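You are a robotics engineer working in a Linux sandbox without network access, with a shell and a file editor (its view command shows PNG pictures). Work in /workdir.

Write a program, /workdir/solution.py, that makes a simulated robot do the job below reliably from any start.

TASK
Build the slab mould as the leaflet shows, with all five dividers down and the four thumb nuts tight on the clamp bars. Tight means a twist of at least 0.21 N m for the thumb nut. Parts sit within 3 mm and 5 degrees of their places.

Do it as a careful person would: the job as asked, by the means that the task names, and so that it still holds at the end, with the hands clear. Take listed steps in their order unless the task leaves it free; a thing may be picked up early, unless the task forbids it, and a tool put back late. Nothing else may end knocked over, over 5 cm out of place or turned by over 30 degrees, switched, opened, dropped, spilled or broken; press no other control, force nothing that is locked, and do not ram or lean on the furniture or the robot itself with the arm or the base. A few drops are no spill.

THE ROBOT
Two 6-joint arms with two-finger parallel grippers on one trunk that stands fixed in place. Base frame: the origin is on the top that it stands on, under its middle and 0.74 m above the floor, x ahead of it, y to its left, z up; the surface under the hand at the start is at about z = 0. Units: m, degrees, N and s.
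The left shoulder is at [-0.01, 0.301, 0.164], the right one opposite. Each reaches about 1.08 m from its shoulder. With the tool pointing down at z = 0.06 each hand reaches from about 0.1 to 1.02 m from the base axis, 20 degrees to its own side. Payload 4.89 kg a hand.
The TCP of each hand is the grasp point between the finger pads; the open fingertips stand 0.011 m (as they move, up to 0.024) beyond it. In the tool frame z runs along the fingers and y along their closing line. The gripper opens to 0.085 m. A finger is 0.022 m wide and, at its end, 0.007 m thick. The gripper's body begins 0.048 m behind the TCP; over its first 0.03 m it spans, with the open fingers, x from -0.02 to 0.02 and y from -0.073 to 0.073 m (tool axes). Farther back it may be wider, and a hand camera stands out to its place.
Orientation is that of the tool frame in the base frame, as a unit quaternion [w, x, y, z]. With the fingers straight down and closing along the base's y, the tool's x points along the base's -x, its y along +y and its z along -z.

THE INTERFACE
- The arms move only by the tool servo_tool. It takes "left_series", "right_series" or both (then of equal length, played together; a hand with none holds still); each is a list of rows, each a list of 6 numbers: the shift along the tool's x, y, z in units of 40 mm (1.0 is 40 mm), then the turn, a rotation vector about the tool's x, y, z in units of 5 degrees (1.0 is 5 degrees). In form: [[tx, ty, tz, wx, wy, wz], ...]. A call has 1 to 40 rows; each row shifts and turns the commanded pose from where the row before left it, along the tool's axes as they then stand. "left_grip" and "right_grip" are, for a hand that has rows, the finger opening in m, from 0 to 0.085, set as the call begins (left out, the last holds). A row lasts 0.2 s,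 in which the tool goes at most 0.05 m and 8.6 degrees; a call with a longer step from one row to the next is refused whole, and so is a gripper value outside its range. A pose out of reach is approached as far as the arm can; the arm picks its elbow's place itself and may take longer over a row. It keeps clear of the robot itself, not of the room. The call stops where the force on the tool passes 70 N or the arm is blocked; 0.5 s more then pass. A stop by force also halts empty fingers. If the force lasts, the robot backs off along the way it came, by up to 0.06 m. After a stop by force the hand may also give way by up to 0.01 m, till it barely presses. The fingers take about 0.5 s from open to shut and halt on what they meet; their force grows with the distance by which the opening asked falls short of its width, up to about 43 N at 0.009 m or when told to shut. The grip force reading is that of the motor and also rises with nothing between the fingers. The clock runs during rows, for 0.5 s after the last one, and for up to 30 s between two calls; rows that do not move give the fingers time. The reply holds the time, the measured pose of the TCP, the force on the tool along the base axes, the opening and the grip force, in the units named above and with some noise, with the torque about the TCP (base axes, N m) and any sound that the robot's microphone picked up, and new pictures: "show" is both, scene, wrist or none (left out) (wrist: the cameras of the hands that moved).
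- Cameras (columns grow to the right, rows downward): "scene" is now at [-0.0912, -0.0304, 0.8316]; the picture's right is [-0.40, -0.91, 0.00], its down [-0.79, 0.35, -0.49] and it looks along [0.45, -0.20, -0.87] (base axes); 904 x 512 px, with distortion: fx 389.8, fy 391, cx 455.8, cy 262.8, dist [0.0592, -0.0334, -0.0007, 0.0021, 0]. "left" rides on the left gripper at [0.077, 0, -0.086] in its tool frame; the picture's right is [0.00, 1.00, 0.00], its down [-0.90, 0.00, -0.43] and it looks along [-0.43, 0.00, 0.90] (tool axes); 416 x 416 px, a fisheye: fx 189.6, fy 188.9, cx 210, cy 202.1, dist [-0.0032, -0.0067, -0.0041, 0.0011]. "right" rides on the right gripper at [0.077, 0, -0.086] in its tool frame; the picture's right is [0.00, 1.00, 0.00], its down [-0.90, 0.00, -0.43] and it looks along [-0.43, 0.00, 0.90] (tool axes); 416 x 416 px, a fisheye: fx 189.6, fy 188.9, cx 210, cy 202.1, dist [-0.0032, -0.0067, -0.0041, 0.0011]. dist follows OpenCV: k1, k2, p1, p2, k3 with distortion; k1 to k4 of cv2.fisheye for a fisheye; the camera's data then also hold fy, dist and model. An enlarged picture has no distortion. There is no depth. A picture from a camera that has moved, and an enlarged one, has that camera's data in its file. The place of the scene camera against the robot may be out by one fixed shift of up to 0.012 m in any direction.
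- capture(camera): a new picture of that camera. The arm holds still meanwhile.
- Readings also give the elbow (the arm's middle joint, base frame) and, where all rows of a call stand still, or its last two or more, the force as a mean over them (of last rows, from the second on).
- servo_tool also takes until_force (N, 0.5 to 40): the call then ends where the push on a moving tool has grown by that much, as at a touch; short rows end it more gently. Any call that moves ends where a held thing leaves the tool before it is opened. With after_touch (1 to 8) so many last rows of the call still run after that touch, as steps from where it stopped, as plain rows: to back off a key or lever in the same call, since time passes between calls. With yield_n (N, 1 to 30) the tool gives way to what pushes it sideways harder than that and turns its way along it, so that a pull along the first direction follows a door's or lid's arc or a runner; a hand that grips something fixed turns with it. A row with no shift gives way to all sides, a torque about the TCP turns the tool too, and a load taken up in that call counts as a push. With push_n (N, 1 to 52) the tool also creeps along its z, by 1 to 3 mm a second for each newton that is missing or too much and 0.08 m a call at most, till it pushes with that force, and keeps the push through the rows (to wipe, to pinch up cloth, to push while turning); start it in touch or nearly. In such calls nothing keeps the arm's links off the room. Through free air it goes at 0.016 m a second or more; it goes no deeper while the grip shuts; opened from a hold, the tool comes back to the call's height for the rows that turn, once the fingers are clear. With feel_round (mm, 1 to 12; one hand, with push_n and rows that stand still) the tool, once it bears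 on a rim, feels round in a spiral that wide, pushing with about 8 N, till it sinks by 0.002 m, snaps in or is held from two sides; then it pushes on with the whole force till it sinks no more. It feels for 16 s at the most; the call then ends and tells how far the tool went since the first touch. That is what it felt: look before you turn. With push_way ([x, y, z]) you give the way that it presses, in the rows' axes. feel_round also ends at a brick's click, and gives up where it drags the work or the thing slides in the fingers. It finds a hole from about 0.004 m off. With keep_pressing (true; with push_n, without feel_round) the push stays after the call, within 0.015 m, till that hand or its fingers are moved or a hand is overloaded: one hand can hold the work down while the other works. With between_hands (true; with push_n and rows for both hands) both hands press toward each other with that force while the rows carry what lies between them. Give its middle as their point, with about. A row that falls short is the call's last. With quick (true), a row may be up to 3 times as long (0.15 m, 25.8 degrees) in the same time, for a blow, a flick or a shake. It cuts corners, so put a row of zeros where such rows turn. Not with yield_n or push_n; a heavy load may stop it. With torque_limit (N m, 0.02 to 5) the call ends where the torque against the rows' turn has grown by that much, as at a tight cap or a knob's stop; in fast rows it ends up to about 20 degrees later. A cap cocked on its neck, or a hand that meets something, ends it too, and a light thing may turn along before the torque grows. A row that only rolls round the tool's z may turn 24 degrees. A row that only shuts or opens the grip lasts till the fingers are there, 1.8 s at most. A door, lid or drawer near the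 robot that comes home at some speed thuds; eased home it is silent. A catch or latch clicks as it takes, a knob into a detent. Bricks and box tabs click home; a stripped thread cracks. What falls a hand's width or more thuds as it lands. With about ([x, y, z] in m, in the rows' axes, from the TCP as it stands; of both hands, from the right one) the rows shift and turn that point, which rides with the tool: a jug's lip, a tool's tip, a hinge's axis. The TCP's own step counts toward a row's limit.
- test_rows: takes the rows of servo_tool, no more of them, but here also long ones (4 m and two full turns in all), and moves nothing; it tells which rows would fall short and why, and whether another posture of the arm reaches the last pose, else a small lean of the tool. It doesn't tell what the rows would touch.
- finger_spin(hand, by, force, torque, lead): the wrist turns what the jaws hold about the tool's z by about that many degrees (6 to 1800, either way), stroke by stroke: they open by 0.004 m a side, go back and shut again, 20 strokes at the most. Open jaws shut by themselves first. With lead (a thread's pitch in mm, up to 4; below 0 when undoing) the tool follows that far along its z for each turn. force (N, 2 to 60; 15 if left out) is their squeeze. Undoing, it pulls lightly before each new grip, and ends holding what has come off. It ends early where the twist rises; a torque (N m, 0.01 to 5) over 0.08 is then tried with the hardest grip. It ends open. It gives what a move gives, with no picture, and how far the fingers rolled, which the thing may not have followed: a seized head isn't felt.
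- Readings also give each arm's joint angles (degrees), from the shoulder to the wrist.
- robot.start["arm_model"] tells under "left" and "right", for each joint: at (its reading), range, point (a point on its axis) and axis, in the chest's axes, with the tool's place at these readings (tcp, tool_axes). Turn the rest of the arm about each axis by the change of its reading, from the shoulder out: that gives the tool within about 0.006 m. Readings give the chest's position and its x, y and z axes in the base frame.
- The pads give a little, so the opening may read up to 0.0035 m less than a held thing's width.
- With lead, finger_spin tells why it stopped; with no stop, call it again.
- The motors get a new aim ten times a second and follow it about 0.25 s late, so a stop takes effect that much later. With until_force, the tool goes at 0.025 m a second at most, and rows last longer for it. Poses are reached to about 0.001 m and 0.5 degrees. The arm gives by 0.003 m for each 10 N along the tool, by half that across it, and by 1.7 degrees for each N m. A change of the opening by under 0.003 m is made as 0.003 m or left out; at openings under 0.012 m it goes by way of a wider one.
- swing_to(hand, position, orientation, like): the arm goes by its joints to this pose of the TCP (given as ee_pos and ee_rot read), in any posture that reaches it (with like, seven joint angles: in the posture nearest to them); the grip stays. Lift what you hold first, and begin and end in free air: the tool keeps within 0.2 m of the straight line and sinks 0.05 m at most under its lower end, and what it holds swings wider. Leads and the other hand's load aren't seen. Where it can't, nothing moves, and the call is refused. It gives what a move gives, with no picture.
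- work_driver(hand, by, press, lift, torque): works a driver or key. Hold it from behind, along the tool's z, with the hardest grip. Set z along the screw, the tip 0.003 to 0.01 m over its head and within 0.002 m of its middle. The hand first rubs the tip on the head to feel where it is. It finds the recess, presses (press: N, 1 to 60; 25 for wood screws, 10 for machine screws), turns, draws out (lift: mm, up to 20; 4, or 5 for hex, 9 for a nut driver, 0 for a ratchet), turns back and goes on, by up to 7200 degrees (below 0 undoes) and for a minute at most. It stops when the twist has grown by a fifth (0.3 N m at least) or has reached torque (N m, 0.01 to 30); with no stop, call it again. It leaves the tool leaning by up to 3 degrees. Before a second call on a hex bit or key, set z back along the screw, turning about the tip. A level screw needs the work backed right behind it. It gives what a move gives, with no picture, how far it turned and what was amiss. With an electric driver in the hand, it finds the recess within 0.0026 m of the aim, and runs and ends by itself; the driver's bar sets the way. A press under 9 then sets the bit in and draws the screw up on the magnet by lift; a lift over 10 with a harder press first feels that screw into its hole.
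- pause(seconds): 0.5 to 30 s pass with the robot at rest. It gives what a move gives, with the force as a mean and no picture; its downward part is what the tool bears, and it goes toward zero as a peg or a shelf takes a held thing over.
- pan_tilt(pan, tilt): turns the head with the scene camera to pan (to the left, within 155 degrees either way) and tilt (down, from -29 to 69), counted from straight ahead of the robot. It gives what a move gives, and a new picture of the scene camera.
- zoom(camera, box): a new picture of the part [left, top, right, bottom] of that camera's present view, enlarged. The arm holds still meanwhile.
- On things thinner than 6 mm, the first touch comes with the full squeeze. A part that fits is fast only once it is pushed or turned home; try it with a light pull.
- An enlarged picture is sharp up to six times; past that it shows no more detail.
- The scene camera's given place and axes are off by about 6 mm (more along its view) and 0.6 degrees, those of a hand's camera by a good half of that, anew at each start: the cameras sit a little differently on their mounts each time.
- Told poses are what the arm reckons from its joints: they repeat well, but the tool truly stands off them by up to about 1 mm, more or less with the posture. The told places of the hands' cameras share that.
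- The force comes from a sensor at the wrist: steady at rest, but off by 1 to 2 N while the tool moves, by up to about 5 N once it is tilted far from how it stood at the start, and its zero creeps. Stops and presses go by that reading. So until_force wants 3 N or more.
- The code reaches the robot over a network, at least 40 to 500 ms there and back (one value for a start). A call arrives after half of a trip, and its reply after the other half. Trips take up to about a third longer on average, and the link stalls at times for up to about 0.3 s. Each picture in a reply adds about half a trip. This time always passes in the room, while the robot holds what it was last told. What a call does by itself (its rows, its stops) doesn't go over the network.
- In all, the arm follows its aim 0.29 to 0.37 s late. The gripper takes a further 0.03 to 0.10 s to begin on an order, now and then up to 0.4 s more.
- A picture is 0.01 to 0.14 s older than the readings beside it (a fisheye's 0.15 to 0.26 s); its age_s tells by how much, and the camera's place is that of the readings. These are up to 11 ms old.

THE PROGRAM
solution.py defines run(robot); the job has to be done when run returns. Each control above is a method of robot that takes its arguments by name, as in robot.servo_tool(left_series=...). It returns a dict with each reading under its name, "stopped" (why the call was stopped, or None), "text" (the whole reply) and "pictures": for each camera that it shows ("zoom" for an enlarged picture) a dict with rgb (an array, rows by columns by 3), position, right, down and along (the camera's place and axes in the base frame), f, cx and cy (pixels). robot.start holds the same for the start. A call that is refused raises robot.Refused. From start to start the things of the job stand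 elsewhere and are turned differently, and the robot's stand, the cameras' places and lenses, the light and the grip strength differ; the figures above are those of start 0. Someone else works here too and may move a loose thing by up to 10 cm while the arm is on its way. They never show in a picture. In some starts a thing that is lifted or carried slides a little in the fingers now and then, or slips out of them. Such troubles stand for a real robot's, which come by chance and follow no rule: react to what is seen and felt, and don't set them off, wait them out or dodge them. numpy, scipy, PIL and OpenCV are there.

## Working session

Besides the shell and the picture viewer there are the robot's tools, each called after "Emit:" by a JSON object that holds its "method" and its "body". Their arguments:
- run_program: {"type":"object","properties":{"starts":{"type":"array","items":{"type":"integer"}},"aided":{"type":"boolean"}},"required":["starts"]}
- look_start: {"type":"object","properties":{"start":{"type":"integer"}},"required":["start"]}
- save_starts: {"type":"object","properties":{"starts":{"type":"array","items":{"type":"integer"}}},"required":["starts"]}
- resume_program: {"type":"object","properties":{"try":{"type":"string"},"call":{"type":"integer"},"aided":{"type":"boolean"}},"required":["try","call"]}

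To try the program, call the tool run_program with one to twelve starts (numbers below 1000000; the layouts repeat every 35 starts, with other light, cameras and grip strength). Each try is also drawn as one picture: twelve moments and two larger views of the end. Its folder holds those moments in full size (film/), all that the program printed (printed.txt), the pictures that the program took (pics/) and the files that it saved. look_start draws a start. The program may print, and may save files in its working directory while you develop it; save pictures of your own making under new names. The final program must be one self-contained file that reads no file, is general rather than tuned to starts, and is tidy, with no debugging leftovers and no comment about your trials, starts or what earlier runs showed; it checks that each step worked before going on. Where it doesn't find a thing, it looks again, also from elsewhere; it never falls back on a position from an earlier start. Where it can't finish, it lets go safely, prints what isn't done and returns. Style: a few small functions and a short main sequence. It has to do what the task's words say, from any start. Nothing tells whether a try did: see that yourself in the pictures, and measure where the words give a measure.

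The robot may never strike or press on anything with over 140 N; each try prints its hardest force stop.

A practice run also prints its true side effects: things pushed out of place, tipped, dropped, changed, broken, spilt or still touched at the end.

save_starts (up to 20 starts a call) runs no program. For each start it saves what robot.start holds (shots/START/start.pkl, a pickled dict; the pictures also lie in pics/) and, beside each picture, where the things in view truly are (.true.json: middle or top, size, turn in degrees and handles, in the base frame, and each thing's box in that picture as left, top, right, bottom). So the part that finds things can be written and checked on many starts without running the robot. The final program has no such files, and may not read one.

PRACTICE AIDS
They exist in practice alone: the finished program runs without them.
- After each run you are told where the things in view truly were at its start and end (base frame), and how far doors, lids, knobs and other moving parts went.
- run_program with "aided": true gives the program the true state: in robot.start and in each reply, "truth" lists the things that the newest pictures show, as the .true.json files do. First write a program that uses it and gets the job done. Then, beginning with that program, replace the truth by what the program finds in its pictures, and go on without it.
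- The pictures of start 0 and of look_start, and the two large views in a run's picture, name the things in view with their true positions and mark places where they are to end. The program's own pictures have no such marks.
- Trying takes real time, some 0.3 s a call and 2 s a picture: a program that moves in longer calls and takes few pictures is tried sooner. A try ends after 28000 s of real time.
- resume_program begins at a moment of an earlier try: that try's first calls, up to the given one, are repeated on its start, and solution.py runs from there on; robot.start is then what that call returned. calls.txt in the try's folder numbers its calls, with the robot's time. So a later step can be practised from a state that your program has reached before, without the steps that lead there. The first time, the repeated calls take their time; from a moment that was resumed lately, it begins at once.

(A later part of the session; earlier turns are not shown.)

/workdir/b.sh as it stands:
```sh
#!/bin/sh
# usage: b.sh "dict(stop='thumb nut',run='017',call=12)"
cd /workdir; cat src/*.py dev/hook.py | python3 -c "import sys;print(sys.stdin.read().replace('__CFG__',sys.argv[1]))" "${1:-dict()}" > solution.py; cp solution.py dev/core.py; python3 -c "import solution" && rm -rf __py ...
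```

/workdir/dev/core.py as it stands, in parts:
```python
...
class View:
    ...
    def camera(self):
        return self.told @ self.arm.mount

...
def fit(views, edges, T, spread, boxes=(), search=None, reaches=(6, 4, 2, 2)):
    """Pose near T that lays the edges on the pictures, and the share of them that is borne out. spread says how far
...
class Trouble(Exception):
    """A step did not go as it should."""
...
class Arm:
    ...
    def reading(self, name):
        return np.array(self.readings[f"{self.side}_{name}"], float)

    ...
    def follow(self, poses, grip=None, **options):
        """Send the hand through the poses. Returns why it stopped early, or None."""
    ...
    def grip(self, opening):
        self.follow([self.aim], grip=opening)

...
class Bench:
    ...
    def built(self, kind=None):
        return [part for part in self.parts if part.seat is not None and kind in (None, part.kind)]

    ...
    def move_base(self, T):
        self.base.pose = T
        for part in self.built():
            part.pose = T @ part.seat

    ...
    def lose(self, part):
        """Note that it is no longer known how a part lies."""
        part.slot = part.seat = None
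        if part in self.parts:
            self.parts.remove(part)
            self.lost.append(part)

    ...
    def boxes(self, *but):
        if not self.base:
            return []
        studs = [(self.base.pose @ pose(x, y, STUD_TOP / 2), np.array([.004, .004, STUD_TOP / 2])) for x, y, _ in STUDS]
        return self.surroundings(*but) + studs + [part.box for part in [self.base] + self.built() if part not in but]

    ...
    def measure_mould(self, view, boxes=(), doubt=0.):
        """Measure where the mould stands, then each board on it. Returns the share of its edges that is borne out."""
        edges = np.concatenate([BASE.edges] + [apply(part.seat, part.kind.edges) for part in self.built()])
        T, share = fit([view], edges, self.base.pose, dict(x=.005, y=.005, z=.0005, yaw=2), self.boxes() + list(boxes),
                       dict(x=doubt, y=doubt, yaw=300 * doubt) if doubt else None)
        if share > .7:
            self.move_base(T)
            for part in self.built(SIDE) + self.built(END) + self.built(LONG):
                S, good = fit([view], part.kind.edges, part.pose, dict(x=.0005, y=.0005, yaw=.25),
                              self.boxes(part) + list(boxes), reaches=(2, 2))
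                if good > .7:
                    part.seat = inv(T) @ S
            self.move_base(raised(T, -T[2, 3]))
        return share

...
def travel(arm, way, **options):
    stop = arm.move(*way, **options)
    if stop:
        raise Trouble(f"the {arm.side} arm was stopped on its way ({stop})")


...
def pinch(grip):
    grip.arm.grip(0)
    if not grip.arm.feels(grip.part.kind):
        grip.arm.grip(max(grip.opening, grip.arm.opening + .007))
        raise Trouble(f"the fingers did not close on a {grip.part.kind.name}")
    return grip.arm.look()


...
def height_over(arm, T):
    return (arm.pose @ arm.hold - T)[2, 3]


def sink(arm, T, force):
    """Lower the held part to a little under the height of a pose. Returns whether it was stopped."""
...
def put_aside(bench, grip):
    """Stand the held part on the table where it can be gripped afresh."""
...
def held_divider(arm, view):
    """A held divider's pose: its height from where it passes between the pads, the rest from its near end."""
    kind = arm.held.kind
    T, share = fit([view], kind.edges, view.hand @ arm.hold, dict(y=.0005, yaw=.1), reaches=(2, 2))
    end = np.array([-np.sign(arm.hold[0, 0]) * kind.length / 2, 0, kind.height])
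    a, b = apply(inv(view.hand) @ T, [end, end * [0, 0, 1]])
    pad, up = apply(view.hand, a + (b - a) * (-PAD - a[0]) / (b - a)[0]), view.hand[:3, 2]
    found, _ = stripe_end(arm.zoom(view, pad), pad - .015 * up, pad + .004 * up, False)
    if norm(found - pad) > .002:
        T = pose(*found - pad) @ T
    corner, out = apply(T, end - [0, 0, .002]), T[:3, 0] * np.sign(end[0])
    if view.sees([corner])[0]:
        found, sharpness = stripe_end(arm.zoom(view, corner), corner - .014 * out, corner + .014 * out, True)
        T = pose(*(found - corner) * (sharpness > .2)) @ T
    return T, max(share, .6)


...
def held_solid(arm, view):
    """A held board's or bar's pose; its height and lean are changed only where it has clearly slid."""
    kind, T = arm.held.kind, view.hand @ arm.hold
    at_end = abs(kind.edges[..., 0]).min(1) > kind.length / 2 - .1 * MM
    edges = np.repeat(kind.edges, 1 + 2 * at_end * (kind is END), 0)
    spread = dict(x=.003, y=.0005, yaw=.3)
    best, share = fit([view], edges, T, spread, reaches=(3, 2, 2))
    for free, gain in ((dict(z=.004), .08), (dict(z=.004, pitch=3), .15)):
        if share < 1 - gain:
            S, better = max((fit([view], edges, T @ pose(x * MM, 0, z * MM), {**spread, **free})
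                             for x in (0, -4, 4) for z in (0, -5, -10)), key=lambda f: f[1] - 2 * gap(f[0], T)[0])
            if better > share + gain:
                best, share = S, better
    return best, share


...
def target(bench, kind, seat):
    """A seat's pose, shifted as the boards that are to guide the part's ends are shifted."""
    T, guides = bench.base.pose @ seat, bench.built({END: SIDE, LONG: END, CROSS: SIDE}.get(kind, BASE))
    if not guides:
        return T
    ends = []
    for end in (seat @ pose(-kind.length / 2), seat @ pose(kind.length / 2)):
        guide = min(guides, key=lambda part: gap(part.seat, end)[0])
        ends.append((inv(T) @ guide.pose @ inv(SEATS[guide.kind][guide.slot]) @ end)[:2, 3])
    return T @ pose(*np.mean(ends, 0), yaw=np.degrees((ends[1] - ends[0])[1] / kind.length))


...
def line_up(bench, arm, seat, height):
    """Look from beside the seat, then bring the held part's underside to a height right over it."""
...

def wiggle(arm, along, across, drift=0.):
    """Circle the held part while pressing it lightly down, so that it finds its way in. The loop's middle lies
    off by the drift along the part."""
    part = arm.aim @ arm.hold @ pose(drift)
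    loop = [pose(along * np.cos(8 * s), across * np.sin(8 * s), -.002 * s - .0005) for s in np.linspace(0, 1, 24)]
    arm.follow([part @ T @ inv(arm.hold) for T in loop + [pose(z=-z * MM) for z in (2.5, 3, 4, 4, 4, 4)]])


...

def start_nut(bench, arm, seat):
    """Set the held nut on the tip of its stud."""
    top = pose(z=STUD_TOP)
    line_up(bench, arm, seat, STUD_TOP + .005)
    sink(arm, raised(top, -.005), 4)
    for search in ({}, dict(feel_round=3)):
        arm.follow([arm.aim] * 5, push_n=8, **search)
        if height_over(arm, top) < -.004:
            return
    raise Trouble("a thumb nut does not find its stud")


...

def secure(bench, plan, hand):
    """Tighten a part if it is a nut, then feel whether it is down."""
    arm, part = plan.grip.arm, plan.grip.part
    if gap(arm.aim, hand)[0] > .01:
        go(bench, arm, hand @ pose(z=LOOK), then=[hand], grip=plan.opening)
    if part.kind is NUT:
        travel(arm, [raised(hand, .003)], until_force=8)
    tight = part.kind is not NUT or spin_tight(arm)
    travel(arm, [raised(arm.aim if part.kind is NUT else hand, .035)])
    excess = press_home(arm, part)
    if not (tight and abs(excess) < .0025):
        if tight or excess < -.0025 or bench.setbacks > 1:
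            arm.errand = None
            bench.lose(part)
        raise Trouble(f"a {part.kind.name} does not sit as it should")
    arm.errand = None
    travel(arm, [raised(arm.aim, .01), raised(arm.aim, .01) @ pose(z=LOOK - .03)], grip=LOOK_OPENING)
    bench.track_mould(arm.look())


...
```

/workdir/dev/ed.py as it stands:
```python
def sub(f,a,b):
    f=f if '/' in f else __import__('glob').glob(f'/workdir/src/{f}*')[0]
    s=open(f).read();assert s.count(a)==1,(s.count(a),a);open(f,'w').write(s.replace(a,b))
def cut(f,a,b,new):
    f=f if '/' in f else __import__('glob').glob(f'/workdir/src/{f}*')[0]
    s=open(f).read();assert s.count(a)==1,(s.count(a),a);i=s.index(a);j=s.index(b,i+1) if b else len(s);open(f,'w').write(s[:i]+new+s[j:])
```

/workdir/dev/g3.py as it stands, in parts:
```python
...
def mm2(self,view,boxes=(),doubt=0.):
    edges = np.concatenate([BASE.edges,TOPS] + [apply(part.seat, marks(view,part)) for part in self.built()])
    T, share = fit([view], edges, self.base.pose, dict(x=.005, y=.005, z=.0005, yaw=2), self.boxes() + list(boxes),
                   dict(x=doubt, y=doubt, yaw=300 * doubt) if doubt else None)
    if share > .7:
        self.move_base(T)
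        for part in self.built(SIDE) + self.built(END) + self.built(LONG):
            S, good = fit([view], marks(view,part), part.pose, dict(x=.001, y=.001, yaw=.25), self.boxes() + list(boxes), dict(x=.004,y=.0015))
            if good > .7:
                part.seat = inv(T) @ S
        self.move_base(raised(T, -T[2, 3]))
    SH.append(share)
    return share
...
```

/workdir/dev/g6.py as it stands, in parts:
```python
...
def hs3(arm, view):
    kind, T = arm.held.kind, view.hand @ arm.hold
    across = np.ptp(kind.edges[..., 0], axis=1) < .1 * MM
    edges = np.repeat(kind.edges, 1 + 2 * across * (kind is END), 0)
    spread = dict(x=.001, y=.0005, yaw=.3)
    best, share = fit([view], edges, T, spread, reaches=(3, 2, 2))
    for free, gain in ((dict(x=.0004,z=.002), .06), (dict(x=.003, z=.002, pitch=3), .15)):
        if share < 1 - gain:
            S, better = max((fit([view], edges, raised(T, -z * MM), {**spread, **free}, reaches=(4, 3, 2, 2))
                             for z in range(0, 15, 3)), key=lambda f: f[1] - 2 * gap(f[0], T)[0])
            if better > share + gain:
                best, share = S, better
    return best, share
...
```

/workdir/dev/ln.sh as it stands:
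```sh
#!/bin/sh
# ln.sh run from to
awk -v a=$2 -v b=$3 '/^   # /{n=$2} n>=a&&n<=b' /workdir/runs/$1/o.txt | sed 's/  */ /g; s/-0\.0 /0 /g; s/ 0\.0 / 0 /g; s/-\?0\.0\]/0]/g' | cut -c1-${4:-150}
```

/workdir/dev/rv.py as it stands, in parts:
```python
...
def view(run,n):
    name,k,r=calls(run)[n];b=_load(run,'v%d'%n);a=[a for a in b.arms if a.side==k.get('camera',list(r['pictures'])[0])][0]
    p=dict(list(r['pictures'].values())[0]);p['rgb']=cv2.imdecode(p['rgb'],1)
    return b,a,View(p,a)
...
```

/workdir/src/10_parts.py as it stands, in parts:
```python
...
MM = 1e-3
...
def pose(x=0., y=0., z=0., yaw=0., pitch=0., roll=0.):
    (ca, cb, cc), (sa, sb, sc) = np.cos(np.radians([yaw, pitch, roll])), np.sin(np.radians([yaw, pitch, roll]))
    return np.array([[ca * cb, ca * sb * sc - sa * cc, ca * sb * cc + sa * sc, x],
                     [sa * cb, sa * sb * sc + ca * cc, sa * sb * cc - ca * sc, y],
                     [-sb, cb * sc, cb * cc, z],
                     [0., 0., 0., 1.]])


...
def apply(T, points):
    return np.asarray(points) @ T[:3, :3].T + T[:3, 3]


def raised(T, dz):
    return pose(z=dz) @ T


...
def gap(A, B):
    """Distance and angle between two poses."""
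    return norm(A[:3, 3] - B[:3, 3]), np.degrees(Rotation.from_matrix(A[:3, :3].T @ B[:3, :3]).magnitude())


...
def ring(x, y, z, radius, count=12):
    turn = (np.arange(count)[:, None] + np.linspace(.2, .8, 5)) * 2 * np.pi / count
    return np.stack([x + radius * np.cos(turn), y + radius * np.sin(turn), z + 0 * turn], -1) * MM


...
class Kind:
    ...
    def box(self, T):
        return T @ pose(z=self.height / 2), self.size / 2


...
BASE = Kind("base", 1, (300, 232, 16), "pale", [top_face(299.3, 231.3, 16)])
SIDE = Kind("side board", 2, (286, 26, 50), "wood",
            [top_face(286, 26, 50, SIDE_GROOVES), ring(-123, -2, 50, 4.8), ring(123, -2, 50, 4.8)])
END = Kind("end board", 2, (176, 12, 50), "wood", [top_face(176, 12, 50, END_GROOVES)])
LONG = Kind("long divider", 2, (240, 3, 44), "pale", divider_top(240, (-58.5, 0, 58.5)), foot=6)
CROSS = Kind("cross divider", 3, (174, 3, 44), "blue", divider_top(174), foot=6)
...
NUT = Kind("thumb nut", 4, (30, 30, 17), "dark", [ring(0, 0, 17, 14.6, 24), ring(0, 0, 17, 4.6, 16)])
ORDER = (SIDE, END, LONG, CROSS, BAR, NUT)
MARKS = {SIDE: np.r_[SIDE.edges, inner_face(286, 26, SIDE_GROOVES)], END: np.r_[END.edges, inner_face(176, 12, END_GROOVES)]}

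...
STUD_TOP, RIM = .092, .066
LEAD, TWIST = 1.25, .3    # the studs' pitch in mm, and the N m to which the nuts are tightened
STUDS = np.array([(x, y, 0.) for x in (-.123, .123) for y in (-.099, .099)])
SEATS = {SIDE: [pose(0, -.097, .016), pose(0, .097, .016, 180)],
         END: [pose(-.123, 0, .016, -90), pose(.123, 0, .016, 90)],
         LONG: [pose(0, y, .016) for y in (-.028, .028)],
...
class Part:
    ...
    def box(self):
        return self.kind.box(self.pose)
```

```bash
cd /workdir/dev; cat > p1.py <<'EOF'
from ed import *
sub('10','''STUDS = np.array([(x, y, 0.) for x in (-.123, .123) for y in (-.099, .099)])
''','''STUDS = np.array([(x, y, 0.) for x in (-.123, .123) for y in (-.099, .099)])
STUD_TIPS = np.concatenate([ring(x / MM, y / MM, STUD_TOP / MM, 3.4, 8) for x, y, _ in STUDS])
''')
sub('10','''        return self.kind.box(self.pose)
''','''        return self.kind.box(self.pose)

    def marks(self, view):
        """The edges by which a picture shows the part: with a board's grooves, if they face the camera."""
        return MARKS[self.kind] if self.kind in MARKS and (inv(self.pose) @ view.camera)[1, 3] > .05 else self.kind.edges
''')
cut('35','''        edges = np.concatenate([BASE.edges] + [apply''','''                if good > .7:''','''        edges = np.concatenate([BASE.edges, STUD_TIPS] + [apply(part.seat, part.marks(view)) for part in self.built()])
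        T, share = fit([view], edges, self.base.pose, dict(x=.005, y=.005, z=.0005, yaw=2), self.boxes() + list(boxes),
                       dict(x=doubt, y=doubt, yaw=300 * doubt) if doubt else None)
        if share > .7:
            self.move_base(T)
            for part in self.built(SIDE) + self.built(END) + self.built(LONG):
                S, good = fit([view], part.marks(view), part.pose, dict(x=.001, y=.001, yaw=.25),
                              self.boxes() + list(boxes), dict(x=.004, y=.0015))
''')
cut('50','''    at_end = abs(kind.edges''','''            if better > share + gain''','''    across = np.ptp(kind.edges[..., 0], axis=1) < .1 * MM
    edges = np.repeat(kind.edges, 1 + 2 * across * (kind is END), 0)
    spread = dict(x=.001, y=.0005, yaw=.3)
    best, share = fit([view], edges, T, spread, reaches=(3, 2, 2))
    for free, gain in ((dict(x=.0004, z=.002), .07), (dict(x=.003, z=.002, pitch=3), .15)):
        if share < 1 - gain:
            S, better = max((fit([view], edges, raised(T, -z * MM), {**spread, **free}, reaches=(4, 3, 2, 2))
                             for z in range(0, 15, 3)), key=lambda f: f[1] - 2 * gap(f[0], T)[0])
''')
sub('50','''    if norm(found - pad) > .002:''','''    if (found - pad) @ up < -.002:''')
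EOF
python3 p1.py; python3 g4.py cros long | cut -c1-420 | tail -60
```

```text
## 035_start20 416 cross divider slot2 hand[0.0 0.0 47.0 | 0.0 0.0 0.0] hold [-0.3 0.3 -47.4 | -0.0 0.0 0.0] 1.00 s1(0.8 -1.1 -0.3) l0(-0.0 -0.7 -0.1) l1(-0.0 0.1 -0.1) e0(1.1 0.1 0.2) s
   sink=6  xy -0.8 -0.0 z 62.8 F -3.9 0.3 2.3 Mp -0.03;   wig xy -1.0 0.3 z 58.3 F -12.6 -0.1 4.1 Mp 0.00;   wig xy 2.7 -0.0 z 53.6 F -0.5 0.3 -0.4 Mp -0.11;   sink=7 STOP xy 2.3 -0.6 z 15.2 F -0.0 1.0 -0.1 Mp -0.07;
## 036_start36 186 long divider slot1 hand[0.0 0.0 47.0 | 0.0 0.0 0.0] hold [1.2 0.3 -47.0 | 0.0 0.0 0.0] 1.00 s1(0.6 -0.6 -0.3) s0(0.6 -1.2 -0.2) e1(0.6 0.7 0.5) e0(-0.9 0.1 0.4)
   sink=6  xy 0.2 0.1 z 62.8 F 0.5 -0.2 3.1 Mp 0.31;   wig xy 0.9 0.2 z 58.1 F 0.2 0.4 0.2 Mp 0.05;   sink=7 STOP xy 1.3 0.2 z 16.2 F 0.4 0.0 1.0 Mp -0.09;
## 036_start36 250 cross divider slot1 hand[0.0 0.0 47.0 | 0.0 0.0 0.0] hold [1.8 0.1 -46.5 | -0.0 0.0 -0.0] 1.00 s1(1.0 -0.5 -0.2) s0(-0.1 -0.8 -0.2) l1(0.0 0.1 0.2) l0(0.0 -0.8 0.2) e1
   sink=6  xy -0.7 -0.1 z 62.6 F -2.4 0.3 1.7 Mp -0.02;   wig xy 0.8 -0.0 z 58.3 F -0.3 0.3 -0.2 Mp -0.04;   sink=7 STOP xy 1.2 0.0 z 16.0 F 0.0 0.4 0.5 Mp -0.04;
## 036_start38 190 long divider slot0 hand[0.0 0.0 47.0 | 0.0 0.0 0.0] hold [-0.5 0.1 -47.7 | 0.0 0.0 -0.0] 0.97 s1(1.1 0.2 0.2) s0(-1.0 -0.4 0.0) l1(0.1 0.1 0.1) e1(-0.7 1.5 0.0) e0(1.
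   sink=6  xy -0.1 0.2 z 63.2 F -1.5 -0.1 2.7 Mp -0.24;   wig xy -0.7 0.3 z 59.3 F -1.4 1.6 4.8 Mp -0.35;   wig xy -1.5 -0.2 z 53.7 F -0.3 0.3 0.1 Mp -0.08;   sink=7 STOP xy -1.4 0.1 z 15.8 F 0.9 0.1 2.3 Mp 0.17;
## 036_start41 238 cross divider slot0 hand[0.0 0.0 47.0 | 0.0 0.0 0.0] hold [0.1 0.4 -46.7 | -0.0 0.0 0.0] 1.00 s0(-0.3 0.6 0.1) s1(-0.6 -0.6 0.3) l0(0.0 -1.2 0.3) l1(-0.0 0.3 0.3) e0(
   sink=6 STOP xy -0.0 0.9 z 66.5 F 0.5 0.3 0.5 Mp 0.08;   wig xy 0.1 0.2 z 62.5 F -0.3 0.1 0.2 Mp -0.02;   sink=7 STOP xy 0.4 0.1 z 16.2 F 0.2 0.5 0.8 Mp 0.04;
## 036_start45 230 long divider slot0 hand[0.0 0.0 47.0 | 0.0 0.0 0.0] hold [0.7 0.7 -43.3 | 0.0 0.0 -0.0] 0.97 s0(0.1 -0.9 0.0) s1(1.9 -0.1 -0.6) l1(-0.0 -0.0 -0.1) e1(-0.6 0.8 0.8) e
   sink=6  xy -0.9 -0.4 z 63.2 F -2.1 -0.1 2.9 Mp -0.09;   wig xy 0.7 0.2 z 58.4 F 0.1 -0.5 0.1 Mp 0.07;   sink=7 STOP xy 1.2 0.2 z 19.3 F 0.0 -0.6 1.3 Mp 0.12;   wig xy 1.8 0.7 z 19.2 F -0.7 -0.1 11.8 Mp 0.21;   sink=12 STOP xy 1.7 -0.3 z 18.7 F -0.1 -0.5 0.2 Mp 0.01;   wig xy 1.6 0.5 z 18.4 F 1.0 -0.7 11.7 Mp 0.09;   sink=18  xy 1.6 0.9 z 17.3 F -1.0 -4.1 27.4 Mp 0.05;
## 036_start45 264 cross divider slot1 hand[0.0 0.0 47.0 | 0.0 0.0 0.0] hold [0.3 0.6 -46.9 | -0.0 0.0 0.0] 0.96 s0(-0.5 -0.7 0.2) s1(-0.2 -0.1 0.0) l1(-0.0 0.4 0.2) l0(-0.0 -1.5 0.2) e
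   sink=6  xy 1.7 -0.4 z 63.7 F 3.8 -0.3 3.3 Mp 0.03;   wig xy 2.3 -0.3 z 60.7 F 8.6 -0.2 5.9 Mp 0.16;   wig xy -1.9 -0.2 z 53.5 F 0.2 0.9 0.0 Mp 0.05;   sink=7 STOP xy -1.8 0.1 z 16.1 F 0.1 0.3 1.3 Mp -0.15;
## 036_start67 303 cross divider slot2 hand[0.0 0.0 47.0 | 0.0 0.0 0.0] hold [0.9 0.4 -46.4 | 0.0 0.0 -0.0] 1.00 s0(-0.2 0.4 -0.0) s1(0.0 0.6 0.1) l0(0.0 -0.6 -0.1) l1(0.0 0.2 -0.0) e0(
   sink=6 STOP xy -0.2 0.3 z 66.0 F 0.6 1.1 -0.1 Mp 0.09;   wig xy -0.4 -0.1 z 62.1 F 0.5 0.2 -0.4 Mp 0.11;   sink=7 STOP xy -0.2 0.3 z 16.2 F 0.3 0.8 0.0 Mp 0.08;
## 037_start102 294 long divider slot1 hand[0.0 0.0 47.0 | 0.0 0.0 0.0] hold [1.7 1.0 -58.9 | -0.1 0.0 0.0] 0.93 s0(0.9 -1.0 0.2) s1(1.6 -1.4 -0.1) l0(0.0 -1.4 0.1) e0(1.2 0.4 0.8) e1(-
   sink=6  xy 0.3 0.1 z 63.7 F -0.3 0.6 2.7 Mp -0.28;   wig xy -1.4 -0.1 z 58.6 F 0.2 1.2 -0.1 Mp 0.02;   sink=7 STOP xy -1.7 0.6 z 15.4 F -0.1 0.7 1.5 Mp 0.14;
## 037_start102 322 cross divider slot2 hand[0.0 0.0 47.0 | 0.0 0.0 0.0] hold [0.6 0.7 -53.3 | -0.1 0.0 0.0] 0.90 s0(1.1 -0.7 0.3) s1(1.5 -1.5 -0.1) l0(-0.0 -1.2 0.2) e0(1.3 0.2 0.7) e1(
   sink=6 STOP xy -0.3 0.1 z 64.9 F 0.0 0.2 0.0 Mp -0.00;   wig xy -0.5 0.2 z 60.9 F 0.3 0.1 0.1 Mp 0.02;   sink=7 STOP xy -0.4 -0.2 z 15.8 F 0.0 0.2 0.2 Mp 0.01;
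## 037_start102 352 cross divider slot0 hand[0.0 0.0 47.0 | 0.0 0.0 0.0] hold [0.5 0.7 -46.3 | -0.0 0.0 0.0] 0.90 s0(1.4 -0.7 0.3) s1(0.4 -1.1 -0.0) l0(0.0 -1.3 0.2) e0(1.7 0.2 0.4) e1(-
   sink=6 STOP xy 0.1 0.0 z 66.4 F 0.1 -0.1 0.4 Mp -0.00;   wig xy 0.6 0.3 z 63.5 F 3.7 0.4 2.8 Mp 0.00;   wig xy -0.9 0.1 z 57.8 F 0.3 0.2 0.4 Mp 0.04;   sink=7 STOP xy -0.8 0.0 z 16.1 F 0.4 0.3 1.3 Mp -0.05;
## 037_start44 930 long divider slot1 hand[0.0 0.0 47.0 | 0.0 0.0 0.0] hold [-2.0 0.6 -52.3 | -0.1 0.0 0.0] 0.93 s0(-1.7 -0.5 0.2) s1(1.1 -0.3 -0.3) e1(-0.6 1.6 -0.5) l0(-0.0 -0.5 -0.5)
   sink=6 STOP xy -0.2 -0.4 z 64.6 F 1.1 0.5 1.0 Mp 0.03;   wig xy -0.6 0.0 z 61.1 F 4.9 0.4 2.4 Mp 0.18;   wig xy -2.4 0.4 z 56.7 F 1.0 1.3 0.4 Mp 0.05;   sink=7 STOP xy -2.8 0.3 z 15.4 F 0.1 0.7 0.8 Mp -0.07;
## 037_start44 960 cross divider slot1 hand[0.0 0.0 47.0 | 0.0 0.0 0.0] hold [-2.2 0.5 -47.5 | -0.1 0.0 0.0] 0.80 s0(-1.1 -0.3 0.1) s1(1.2 -0.4 -0.4) e1(-1.2 2.1 -0.2) l1(-0.0 -1.6 -0.1)
   sink=6  xy -0.8 0.2 z 62.6 F -3.2 0.7 2.8 Mp -0.03;   wig xy -0.7 -0.2 z 57.8 F -7.6 1.1 2.3 Mp 0.13;   wig xy 2.1 -0.1 z 53.1 F -0.1 1.1 -0.1 Mp -0.03;   sink=7 STOP xy 2.6 -0.1 z 15.6 F -0.1 0.6 0.3 Mp -0.04;
## 037_start49 210 long divider slot0 hand[0.0 0.0 47.0 | 0.0 0.0 0.0] hold [1.3 -0.1 -46.7 | -0.0 0.0 -0.0] 0.96 s0(-0.1 -0.6 0.1) s1(-0.2 -0.6 -0.3) l1(0.0 -0.3 0.1) e0(1.0 0.4 -0.3) e
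   sink=6  xy 0.0 0.0 z 63.2 F -0.5 -0.5 3.0 Mp -0.37;   wig xy -0.8 0.0 z 57.6 F 0.7 -0.5 -0.1 Mp -0.01;   sink=7 STOP xy -1.0 -0.1 z 16.5 F 0.1 -0.4 1.5 Mp 0.15;
## 037_start56 319 long divider slot0 hand[0.0 0.0 47.0 | 0.0 0.0 0.0] hold [-1.4 0.2 -47.8 | 0.1 0.0 -0.0] 0.97 s1(-0.5 -1.3 0.2) s0(-0.6 -0.8 0.0) l1(0.0 -0.1 0.1) e0(1.1 -0.2 -0.5) e
   sink=6  xy 0.7 0.0 z 63.8 F -0.7 0.4 2.9 Mp -0.42;   wig xy -1.7 0.2 z 58.4 F -0.3 0.4 -0.1 Mp -0.05;   sink=7 STOP xy -2.5 0.1 z 16.1 F -0.1 0.2 1.3 Mp 0.19;
## 037_start58 248 long divider slot0 hand[0.0 0.0 47.0 | 0.0 0.0 0.0] hold [0.0 0.1 -43.4 | 0.1 0.0 0.0] 1.00 s1(0.2 -0.4 0.1) s0(-0.7 -0.4 0.1) e1(0.7 0.6 0.0) e0(0.4 -0.8 -0.2)
   sink=6  xy 0.1 0.1 z 62.4 F 0.4 -0.8 0.4 Mp 0.03;   sink=7 STOP xy 0.5 0.3 z 19.2 F 0.6 -1.5 1.0 Mp 0.12;   wig xy 0.7 0.7 z 19.1 F 1.3 -0.5 8.5 Mp 0.15;   sink=12 STOP xy 0.0 0.0 z 19.2 F 0.8 -0.3 0.5 Mp 0.13;   wig xy 0.9 0.7 z 19.1 F 0.4 -0.4 8.0 Mp 0.11;   sink=18  xy 1.2 0.6 z 19.2 F -2.8 -1.3 22.0 Mp 0.18;
## 037_start58 391 cross divider slot1 hand[0.0 0.0 47.0 | 0.0 0.0 0.0] hold [0.2 0.5 -46.8 | -0.0 0.0 0.0] 1.00 s1(-0.4 0.6 0.2) s0(-0.7 0.0 0.4) l1(0.0 -0.2 0.3) e1(0.6 -0.1 -0.6) e0(
   sink=6  xy 0.4 -0.0 z 63.3 F 0.5 0.2 4.0 Mp 0.25;   wig xy 1.5 0.1 z 57.9 F -0.0 0.3 -0.1 Mp 0.00;   sink=7 STOP xy 2.1 0.0 z 16.0 F 0.1 0.0 0.7 Mp -0.11;
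## 037_start61 288 long divider slot0 hand[0.0 0.0 47.0 | 0.0 0.0 0.0] hold [1.8 -0.0 -45.9 | 0.0 0.0 0.0] 1.00 s0(2.0 -1.5 -0.0) s1(0.3 -0.3 -0.1) e0(-0.6 2.1 0.4) e1(-1.0 -0.1 0.9)
   sink=6  xy 0.9 0.4 z 64.1 F 2.9 0.4 3.5 Mp 0.24;   wig xy 0.2 1.1 z 60.0 F 6.3 0.2 3.7 Mp 0.26;   wig xy -2.5 0.3 z 54.6 F 1.0 1.2 2.7 Mp 0.29;   sink=15 
## 037_start61 403 long divider slot0 hand[0.0 0.0 47.0 | 0.0 0.0 0.0] hold [0.7 0.3 -47.6 | 0.1 0.0 0.0] 0.97 s0(2.0 0.3 0.3) s1(-1.2 -0.0 -0.3) e0(1.1 1.5 0.5) e1(0.6 -1.0 0.0) l1(0
   sink=6  xy 0.1 -0.0 z 63.5 F -0.9 0.0 3.2 Mp -0.34;   wig xy -0.9 0.1 z 57.5 F 0.2 0.2 0.0 Mp 0.03;   sink=7 STOP xy -1.1 -0.5 z 16.3 F -0.4 0.1 2.3 Mp 0.18;
## 037_start69 1017 long divider slot0 hand[29.0 0.0 47.0 | 180.0 0.0 0.0] hold [29.2 0.5 -47.0 | 180.0 0.0 0.0] 0.95 s1(0.0 -0.8 0.3) s0(0.7 -1.1 0.1) e1(-0.1 -0.7 0.0) l1(0.0 -0.4 0.1) e0(
   sink=6 STOP xy -0.3 -0.1 z 65.9 F 0.2 -0.3 -0.3 Mp -0.04;   wig xy 0.2 -0.3 z 61.6 F 0.1 -0.5 -0.3 Mp -0.05;   sink=7 STOP xy 0.3 -0.2 z 16.0 F -0.0 -1.0 1.1 Mp -0.01;
## 037_start69 1066 cross divider slot2 hand[3.5 0.0 48.4 | 0.0 12.0 0.0] hold [6.5 0.2 -48.1 | -0.1 -12.0 0.0] 0.96 s1(0.3 -1.1 0.3) s0(0.5 -0.8 0.1) e1(-0.8 -0.3 0.1) l1(-0.0 -0.1 0.2) l0
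   sink=6 STOP xy 0.2 0.7 z 66.2 F 0.8 -0.5 -0.6 Mp 0.10;   wig xy 1.0 0.5 z 62.5 F -0.3 -0.3 0.2 Mp 0.09;   sink=7 STOP xy 1.0 0.3 z 16.2 F 0.5 -0.4 1.1 Mp 0.05;
## 037_start70 246 cross divider slot1 hand[0.0 0.0 47.0 | 0.0 0.0 0.0] hold [0.2 0.8 -46.7 | -0.0 0.0 0.0] 1.00 s0(-1.0 -0.2 -0.1) s1(0.8 0.7 0.1) l1(0.0 0.2 -0.0) l0(0.0 0.1 0.1) e0(-
   sink=6  xy -0.1 1.0 z 61.9 F 1.0 0.5 1.3 Mp 0.04;   wig xy -1.0 0.4 z 57.3 F 0.7 0.2 1.0 Mp 0.02;   sink=7 STOP xy -0.9 0.6 z 37.5 F 0.3 0.2 1.3 Mp -0.02;   wig xy -1.3 0.9 z 33.3 F 0.7 0.0 0.9 Mp -0.02;   sink=12 STOP xy -1.6 0.4 z 16.0 F 0.4 -0.2 1.0 Mp 0.08;
```

```bash
cd /workdir/dev; cat > p2.py <<'EOF'
from ed import *
cut('50','def wiggle(arm','def start_nut','''def wiggle(arm, along, across, depth=.004, free_end=0, drift=0.):
    """Circle the held part while pressing it lightly down, so that it finds its way in. If one end (-1 or 1) is
    free already, the part swings about that end and drifts toward it."""
    part, length = arm.aim @ arm.hold @ pose(drift * free_end), arm.held.kind.length
    loop = [(along * np.cos(8 * s), across * np.sin(8 * s), depth * (s / 2 + 1 / 8)) for s in np.linspace(0, 1, 24)]
    arm.follow([part @ pose(x, y * (1 - abs(free_end) / 2), -z, -free_end * np.degrees(y / length)) @ inv(arm.hold)
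                for x, y, z in loop + [(0, 0, depth * s / 8) for s in (5, 6, 8, 8, 8, 8)]])


def bearing(arm):
    """The upward force on the held part, and the torque about its underside that lifts its -x end."""
    part, sensor, force = arm.aim @ arm.hold, .125 * arm.aim[:3, 2], arm.reading("mean force")
    at_sensor = arm.reading("moment") - np.cross(sensor, arm.reading("wrist_force"))
    return np.array([force[2], (at_sensor + np.cross(sensor + (arm.aim - part)[:3, 3], force)) @ part[:3, 1]])


def feel_in(arm, entry, grooved):
    """Lower the held part some way past the height of its entry, searching by feel where it comes to rest on that."""
    unloaded, radii = bearing(arm), [.0015, .003, .005]
    for level, least in ((pose(z=entry), 1.2), (pose(z=entry - .008), 2.2)):
        stopped = height_over(arm, level) > -.003 and sink(arm, level, 6)
        while stopped or (bearing(arm) - unloaded)[0] > least:
            if not radii:
                raise Trouble(f"a {arm.held.kind.name} does not find its way in")
            radius, tipping = radii.pop(0), (bearing(arm) - unloaded)[1]
            along, across, drift = (MM, radius + .5 * MM, .5 * radius + .5 * MM) if grooved else (radius, radius, 0)
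            wiggle(arm, along, across, .004 if stopped else .0025, np.sign(tipping) * (abs(tipping) > .12), drift)
            stopped = arm.follow([arm.aim] * 2)


def lower_in(bench, arm, seat):
    """Lower the held part into its grooves or over its studs, till it goes no further."""
    kind = arm.held.kind
    entry = RIM if kind in GUIDES else STUD_TOP
    line_up(bench, arm, seat, entry + .005)
    feel_in(arm, entry, kind in GUIDES)
    for force, slack in ((7, .0035), (12, .0035), (18, .012)):
        sink(arm, seat, force)
        if height_over(arm, seat) < slack:
            return
        wiggle(arm, .0015, .0015)
    raise Trouble(f"a {kind.name} does not go down")


''')
sub('50','bench.built({END: SIDE, LONG: END, CROSS: SIDE}.get(kind, BASE))','bench.built(GUIDES.get(kind, BASE))')
sub('10','''MARKS = {SIDE''','''GUIDES = {END: SIDE, LONG: END, CROSS: SIDE}    # the boards in whose grooves a part runs
MARKS = {SIDE''')
sub('50','''            bench.lose(part)
        raise Trouble(f"a {part.kind.name} does not sit''','''            bench.lose(part)
            if excess > 0 and part.kind is not NUT:
                take_back(bench, plan, hand)
        raise Trouble(f"a {part.kind.name} does not sit''')
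sub('50','''def secure(bench''','''def take_back(bench, plan, hand):
    """Grip a part that has stuck too high in the mould where it was let go, to stand it on the table again."""
    arm = plan.grip.arm
    travel(arm, [raised(hand, .05)], grip=plan.opening, rest=2)
    travel(arm, [hand], until_force=6)
    pinch(plan.grip)
    arm.held, arm.errand = plan.grip.part, lambda: put_aside(bench, plan.grip)


def secure(bench''')
EOF
python3 p2.py; cd ..; ./b.sh "dict(run='037_start69',call=284,most=90,stop='cross divider')"
```

```text
(no output)
```

Emit:
{"method": "resume_program", "body": {"try": "037_start69", "call": 284}}

```text
start 69: the program ran to its end; ended at 627 s after 90 calls; force stops 0; side effects: slab long1 is still touched; picture: runs/040_start69/film.png
truly, at the start (base frame, m): slab mould base middle [0.279, -0.28, 0.046], turned 174.0 degrees; side board middle [0.298, -0.102, 0.025], turned 6.0 degrees; end board middle [0.263, 0.01, 0.025], turned -1.0 degrees; clamp bar middle [0.285, -0.69, 0.006], turned 0.0 degrees; side board middle [0.33, -0.032, 0.025], turned -179.0 degrees; end board middle [0.258, 0.065, 0.025], turned 171.0 degrees; clamp bar middle [0.146, -0.736, 0.006], turned -177.0 degrees; long divider middle [0.276, -0.502, 0.028], turned -32.0 degrees; long divider middle [0.259, -0.53, 0.028], turned -32.0 degrees; cross divider middle [0.241, -0.558, 0.028], turned -32.0 degrees; cross divider middle [0.224, -0.586, 0.028], turned -32.0 degrees; cross divider middle [0.207, -0.614, 0.028], turned -32.0 degrees; thumb nut middle [0.299, 0.124, 0.009], turned -45.0 degrees; thumb nut middle [0.408, 0.088, 0.009], turned -2.0 degrees; thumb nut middle [0.408, -0.758, 0.009], turned 44.0 degrees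; thumb nut middle [0.55, -0.618, 0.009], turned 55.0 degrees
truly, at the end (base frame, m): slab mould base middle [0.274, -0.132, 0.046], turned 173.0 degrees; side board middle [0.262, -0.229, 0.041], turned -7.0 degrees; end board middle [0.151, -0.12, 0.041], turned -97.0 degrees; clamp bar middle [0.285, -0.69, 0.006], turned 0.0 degrees; side board middle [0.284, -0.036, 0.041], turned 174.0 degrees; end board middle [0.396, -0.148, 0.041], turned 83.0 degrees; clamp bar middle [0.146, -0.736, 0.006], turned -177.0 degrees; long divider middle [0.276, -0.106, 0.038], turned -7.0 degrees; long divider middle [0.275, -0.12, 0.128], turned 173.0 degrees; cross divider middle [0.242, -0.556, 0.028], turned -32.0 degrees; cross divider middle [0.225, -0.584, 0.028], turned -32.0 degrees; cross divider middle [0.208, -0.612, 0.028], turned -32.0 degrees; thumb nut middle [0.299, 0.124, 0.009], turned -45.0 degrees; thumb nut middle [0.408, 0.088, 0.009], turned -2.0 degrees; thumb nut middle [0.408, -0.758, 0.009], turned 44.0 degrees; thumb nut middle [0.55, -0.618, 0.009], turned 55.0 degrees
```

```bash
cd /workdir; python3 dev/sm.py 040; dev/ln.sh 040_start69 284 345 170 | grep -v zoom | head -110
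```

```text
## 040_start69
  en@284 [wiggle@300] lo@313 [wiggle@339] lo@352 END t 626.7 cpu 17
 # 285 t475 L 13 grip=0.06 [262.1 9.4 137.9 | -0.5 -0.1 0] F 0.6 0.2 -0.1 M -0.04 0.1 -0.01 w60.4 
 # 286 t476 L 1 LOOK [262.3 9.4 138.0 | -0.5 0 0] F 0.62 0.1 -0.05 M 0 0.11 -0.01 w60.4 
 confirm thumb nut[299.6 125.1 0 | 0 0 0] 1.00
 confirm end board[263.2 10.1 0 | -0.4 0 0] 1.00
> take grip 1.1 left end board[263.2 10.1 0 | -0.4 0 0] hand[0.0 0 53.0 | 0 0.0 0] o26
 # 287 t478 L 2 grip=0.026 [262.9 9.7 93.0 | -0.5 0 0] F -0.2 -0.6 0.3 M 0.06 0 0.02 w26.4 
 # 288 t480 L 1 until_force=6 [262.7 10.0 52.6 | -0.5 0 0] F 0 0.0 0.3 M 0 0.03 -0.01 w26.4 
 # 289 t481 L 1 LOOK [262.6 10.0 52.6 | -0.5 0 0] F 0.04 -0.05 0.4 M 0.01 0.04 -0.01 w26.4 
 confirm end board[262.9 10.1 0 | -0.5 0 0] 0.95
 # 290 t482 L 1 grip=0.0 [262.6 10.0 52.6 | -0.5 0 0] F -0.07 -0.03 0.59 M 0 0.04 -0.02 w12.0 
 # 291 t483 L 1 LOOK [262.6 10.0 52.6 | -0.5 0 0] F -0.04 -0.07 0.6 M 0 0.06 -0.01 w12.0 
 # 292 t487 L 2 until_force=12 [262.6 9.9 137.7 | -0.5 0 0] F 0.1 -0.2 -1.2 M 0.01 0.03 -0.03 w12.0 
> build_in plan 1.3 slot0 turn0 grip 1.1 left end board[262.9 10.1 0 | -0.5 0 0] hand[0.0 0 53.0 | 0 0.0 0] o26
 # 293 t490 R 9 [330.0 -742.1 380.3 | -70.0 0 0] F 0.3 0.7 -0.6 M -0.08 0.03 0.02 w85.2 
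 # 294 t493 L 13 [151.6 -118.6 178.0 | -96.0 0.1 0.1] F 0.4 0 -0.9 M 0 0.09 -0.01 w12.0 
 # 295 t494 L 1 [192.0 -122.7 160.4 | -95.9 0.1 0.1] F 0 -0.2 -0.4 M 0.01 0.01 -0.01 w12.0 
 # 296 t495 L 1 LOOK [191.7 -122.8 160.7 | -95.9 0.1 0.1] F -0.09 -0.3 -0.51 M 0.04 0 -0.02 w12.0 
 hold [0.5 0.1 -52.6 | 0 0 0] 0.97
 mould 0.89 [274.0 -131.9 0 | -6.1 0 0] s1(0.1 -0.2 0.1) s0(-1.3 -0.9 -0.1) e1(-1.9 1.9 -0.3)
 err [-0.7 41.1 37.1 | 0.5 0.1 0.1]
 # 297 t496 L 2 [150.6 -119.4 124.0 | -96.5 0.1 0.2] F 0.8 -0.3 -0.4 M 0.03 0.13 0 w12.0 
 # 298 t497 L 1 LOOK [150.8 -119.4 124.1 | -96.5 0.1 0.1] F 0.75 -0.22 -0.47 M 0.04 0.15 -0.01 w12.0 
 err [0.6 0 0.5 | 0 0.1 0.1]
 # 299 t498 L 1 until_force=6 [150.9 -119.3 117.2 | -96.5 0.1 0.1] F -0.1 -0.2 -0.7 M 0.02 0.06 -0.04 w12.0 STOP touch 
 # 300 t499 L 1 LOOK [151.0 -119.3 117.5 | -96.5 0.1 0.1] F -0.12 -0.07 -0.81 M 0 0.0 -0.02 w12.0 
> wiggle left 0.001 0.002 0.004 -0.000 0.001
 # 301 t506 L 30 [151.4 -118.8 113.1 | -96.6 -0.2 0] F -0.09 -0.19 -0.6 M 0 0.0 -0.02 w12.0 
 # 302 t507 L 2 [151.4 -118.8 113.1 | -96.6 -0.2 0] F -0.09 -0.2 -0.54 M 0.02 0.04 -0.02 w12.0 
 # 303 t508 L 1 until_force=6 [150.9 -118.8 106.8 | -96.6 -0.2 0] F 0.2 0.3 -0.4 M -0.06 0.07 -0.02 w12.0 
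 # 304 t509 L 1 LOOK [150.8 -118.8 106.8 | -96.6 -0.2 0] F 0.15 0.23 -0.35 M -0.04 0.13 -0.02 w12.0 
 # 305 t512 L 1 until_force=7 [150.7 -119.2 68.4 | -96.6 -0.2 0] F 0.1 0.1 1.7 M -0.01 0.04 -0.04 w12.0 STOP touch 
 # 306 t512 L 1 LOOK [150.7 -119.2 68.4 | -96.6 -0.2 0] F 0.01 -0.15 1.29 M 0.02 0.01 -0.02 w12.0 
 # 307 t514 L 1 grip=0.026 [150.7 -119.2 68.3 | -96.6 -0.2 0] F 0.01 -0.07 0.91 M -0.02 0.01 -0.03 w26.0 
 # 308 t514 L 1 [150.7 -118.9 103.8 | -96.6 -0.2 0] F 0.5 0.1 -0.3 M -0.02 0.1 -0.02 w26.0 
 # 309 t516 L 3 grip=0.0 [154.1 -119.5 103.9 | -96.6 -0.2 0] F -0.18 -0.18 -0.41 M -0.02 -0.04 -0.01 w0.0 
 # 310 t517 L 1 until_force=8 [153.9 -119.5 89.9 | -96.6 0 0] F -0.4 -0.1 1.5 M -0.03 0.02 -0.01 w0.0 STOP touch 
 # 311 t518 L 1 [154.1 -119.5 89.9 | -96.6 -0.2 0] F -0.06 -0.03 0.99 M -0.01 0.05 -0.01 w0.0 
excess 0.2
 # 312 t520 L 3 grip=0.06 [154.3 -119.4 154.9 | -96.6 -0.2 0] F 0.2 0.4 -0.3 M -0.06 0.06 -0.03 w60.7 
 # 313 t520 L 1 LOOK [154.3 -119.4 154.6 | -96.6 0 0] F 0.3 0.15 -0.18 M 0.02 0.08 -0.03 w60.7 
 mould 0.96 [273.8 -131.8 0 | -6.2 0 0] s1(-0.2 -0.1 0.1) s0(-0.7 -0.3 -0.2) e1(-2.2 1.1 -0.4) e0(0.6 -0.5 -0.3)
===== long divider call 313 t 520.4 cpu 2
> survey end board
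 # 314 t527 L 6 [203.7 25.9 379.8 | -50.2 0 -0.3] F 0.7 0.1 -0.6 M -0.02 0.12 -0.02 w60.7 
 # 315 t532 R 19 grip=0.085 [311.2 -115.8 209.4 | 33.7 0.3 0] F -0.1 0 -0.5 M 0.02 -0.05 0 w85.2 
 # 316 t533 R 1 LOOK [311.8 -115.9 209.8 | 33.6 -0.1 0.2] F -0.26 0.12 -0.33 M 0.02 -0.06 0 w85.2 
 mould 0.95 [273.3 -132.1 0 | -6.5 0 0] s1(0.1 -0.1 0.1) s0(-0.6 -0.4 -0.2) e1(-1.4 1.1 -0.4) e0(0.6 -0.4 -0.3)
 # 319 t534 R 1 grip=0.085 [333.0 -82.1 209.8 | 33.6 0.3 0] F 0.6 0.4 -0.3 M -0.04 0.06 0 w85.2 
 # 320 t535 R 1 LOOK [333.0 -82.3 209.8 | 33.6 -0.1 0.2] F 0.39 0.15 -0.42 M -0.03 0.06 0.01 w85.2 
 mould 0.96 [273.1 -132.1 0 | -6.5 0 0] s1(0.0 -0.4 0.1) s0(-0.6 -0.6 -0.3) e1(-1.7 0.6 -0.4) e0(0.5 -0.6 -0.2)
> inspect grip 0.7 right long divider[274.7 -503.9 6.0 | -31.9 0 0] hand[3.5 0 48.4 | 0 12.0 0] o17
 # 323 t540 R 15 grip=0.06 [291.1 -514.8 138.7 | -31.9 12.0 0] F 0.1 0.1 0.5 M -0.01 -0.02 0.01 w60.0 
 # 324 t541 R 1 LOOK [291.2 -514.9 138.9 | -31.9 11.8 0.1] F 0.06 0.03 0.23 M 0.03 0 0.01 w60.0 
 confirm long divider[259.0 -530.3 6.0 | -31.8 0 0] 0.98
 confirm cross divider[206.5 -614.5 6.0 | -31.9 0 0] 1.00
 confirm cross divider[240.9 -558.1 6.0 | -31.9 0 0] 0.97
 confirm cross divider[223.0 -585.9 6.0 | -31.9 0 0] 0.92
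 confirm long divider[275.5 -501.4 6.0 | -31.8 0 0] 1.00
> take grip 0.7 right long divider[275.5 -501.4 6.0 | -31.8 0 0] hand[3.5 0 48.4 | 0 12.0 0] o17
 # 325 t545 R 2 grip=0.017 [285.9 -507.9 93.5 | -31.9 12.3 0] F -0.4 -0.1 -0.1 M 0.02 -0.07 -0.02 w16.8 
 # 326 t547 R 1 until_force=6 [278.7 -503.6 54.3 | -31.9 12.3 0] F -0.2 -0.3 -0.4 M 0.06 -0.04 0 w16.8 
 # 327 t548 R 1 LOOK [278.9 -503.5 54.3 | -31.9 12.3 0] F -0.3 -0.17 -0.46 M 0.02 -0.07 0 w16.8 
 confirm long divider[275.7 -501.1 6.0 | -31.7 0 0] 1.00
 # 328 t549 R 1 grip=0.0 [278.9 -503.5 54.3 | -31.9 12.3 0] F -0.26 -0.11 -0.29 M 0.04 -0.05 0.01 w2.9 
 # 329 t550 R 1 LOOK [278.9 -503.5 54.3 | -31.9 12.3 0] F -0.23 -0.08 -0.27 M 0.04 -0.05 0.01 w2.9 
 # 330 t554 R 2 until_force=12 [294.3 -512.3 137.3 | -31.9 12.3 0] F -0.4 0.3 -1.2 M 0.01 -0.04 -0.01 w2.9 
> build_in plan 0.9 slot1 turn0 grip 0.7 right long divider[275.7 -501.1 6.0 | -31.7 0 0] hand[3.5 0 48.4 | 0 12.0 0] o17
 # 331 t559 R 13 [281.8 -105.0 172.4 | -6.7 12.3 0] F 0.1 0 -1.0 M 0.03 0.01 -0.01 w2.9 
 # 332 t560 R 1 [277.3 -145.0 156.2 | -6.8 12.3 0.1] F 0.3 0.5 -0.4 M -0.06 0.03 -0.01 w2.9 
 # 333 t561 R 1 LOOK [277.2 -144.8 156.0 | -6.8 12.3 0] F 0.38 0.43 -0.72 M -0.02 0.08 -0.01 w2.9 
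 hold [7.6 0.8 -53.8 | 0 -12.0 0] 0.94
 mould 0.92 [273.9 -132.6 0 | -6.5 0 0] s1(0.2 -0.5 0.1) s0(-0.9 -0.6 -0.2) e1(-1.6 0.1 -0.4) e0(0.5 -0.7 -0.3)
 err [1.0 -38.0 30.8 | 0 0.2 -0.1]
 # 336 t562 R 2 [280.3 -106.5 124.3 | -6.8 12.3 0] F -0.1 0.2 -1.6 M -0.02 -0.02 0 w2.9 
 # 337 t563 R 1 LOOK [280.3 -106.8 124.4 | -6.8 12.3 0] F -0.27 -0.19 -1.53 M 0.04 0 -0.03 w2.9 
 err [-0.4 0.1 -0.8 | 0 0.2 -0.1]
 # 338 t564 R 1 until_force=6 [280.4 -106.6 117.5 | -6.8 11.7 -0.1] F -0.9 0 2.5 M -0.01 -0.31 -0.01 w2.9 
 # 339 t565 R 1 LOOK [280.5 -106.6 117.4 | -6.8 11.7 -0.1] F -0.93 -0.12 2.37 M -0.01 -0.3 -0.02 w2.9 
> wiggle right 0.001 0.002 0.003 -1.000 0.001
 # 340 t572 R 30 [279.6 -106.4 114.3 | -6.7 11.9 -0.2] F 0.35 0.56 -0.83 M 0.05 0.04 0.04 w3.2 
 # 341 t573 R 2 [279.6 -106.4 114.3 | -6.8 11.9 -0.3] F 0.32 0.5 -0.82 M 0.04 0.02 0.03 w3.2 
 # 342 t574 R 1 until_force=6 [279.5 -106.3 108.1 | -6.8 11.9 -0.3] F 0 0.8 -0.2 M -0.03 -0.03 0.05 w2.9 
 # 343 t575 R 1 LOOK [279.4 -106.3 108.1 | -6.8 12.1 -0.3] F 0.14 0.74 -0.34 M -0.01 0.01 0.06 w2.9 
 # 344 t577 R 1 until_force=7 [279.0 -106.4 69.2 | -6.7 12.4 -0.2] F -0.1 0.2 1.9 M -0.01 -0.03 0.07 w2.9 STOP touch 
 # 345 t578 R 1 LOOK [279.0 -106.4 69.3 | -6.7 12.4 -0.2] F -0.07 0.49 0.82 M -0.01 -0.11 0.03 w2.9 
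```

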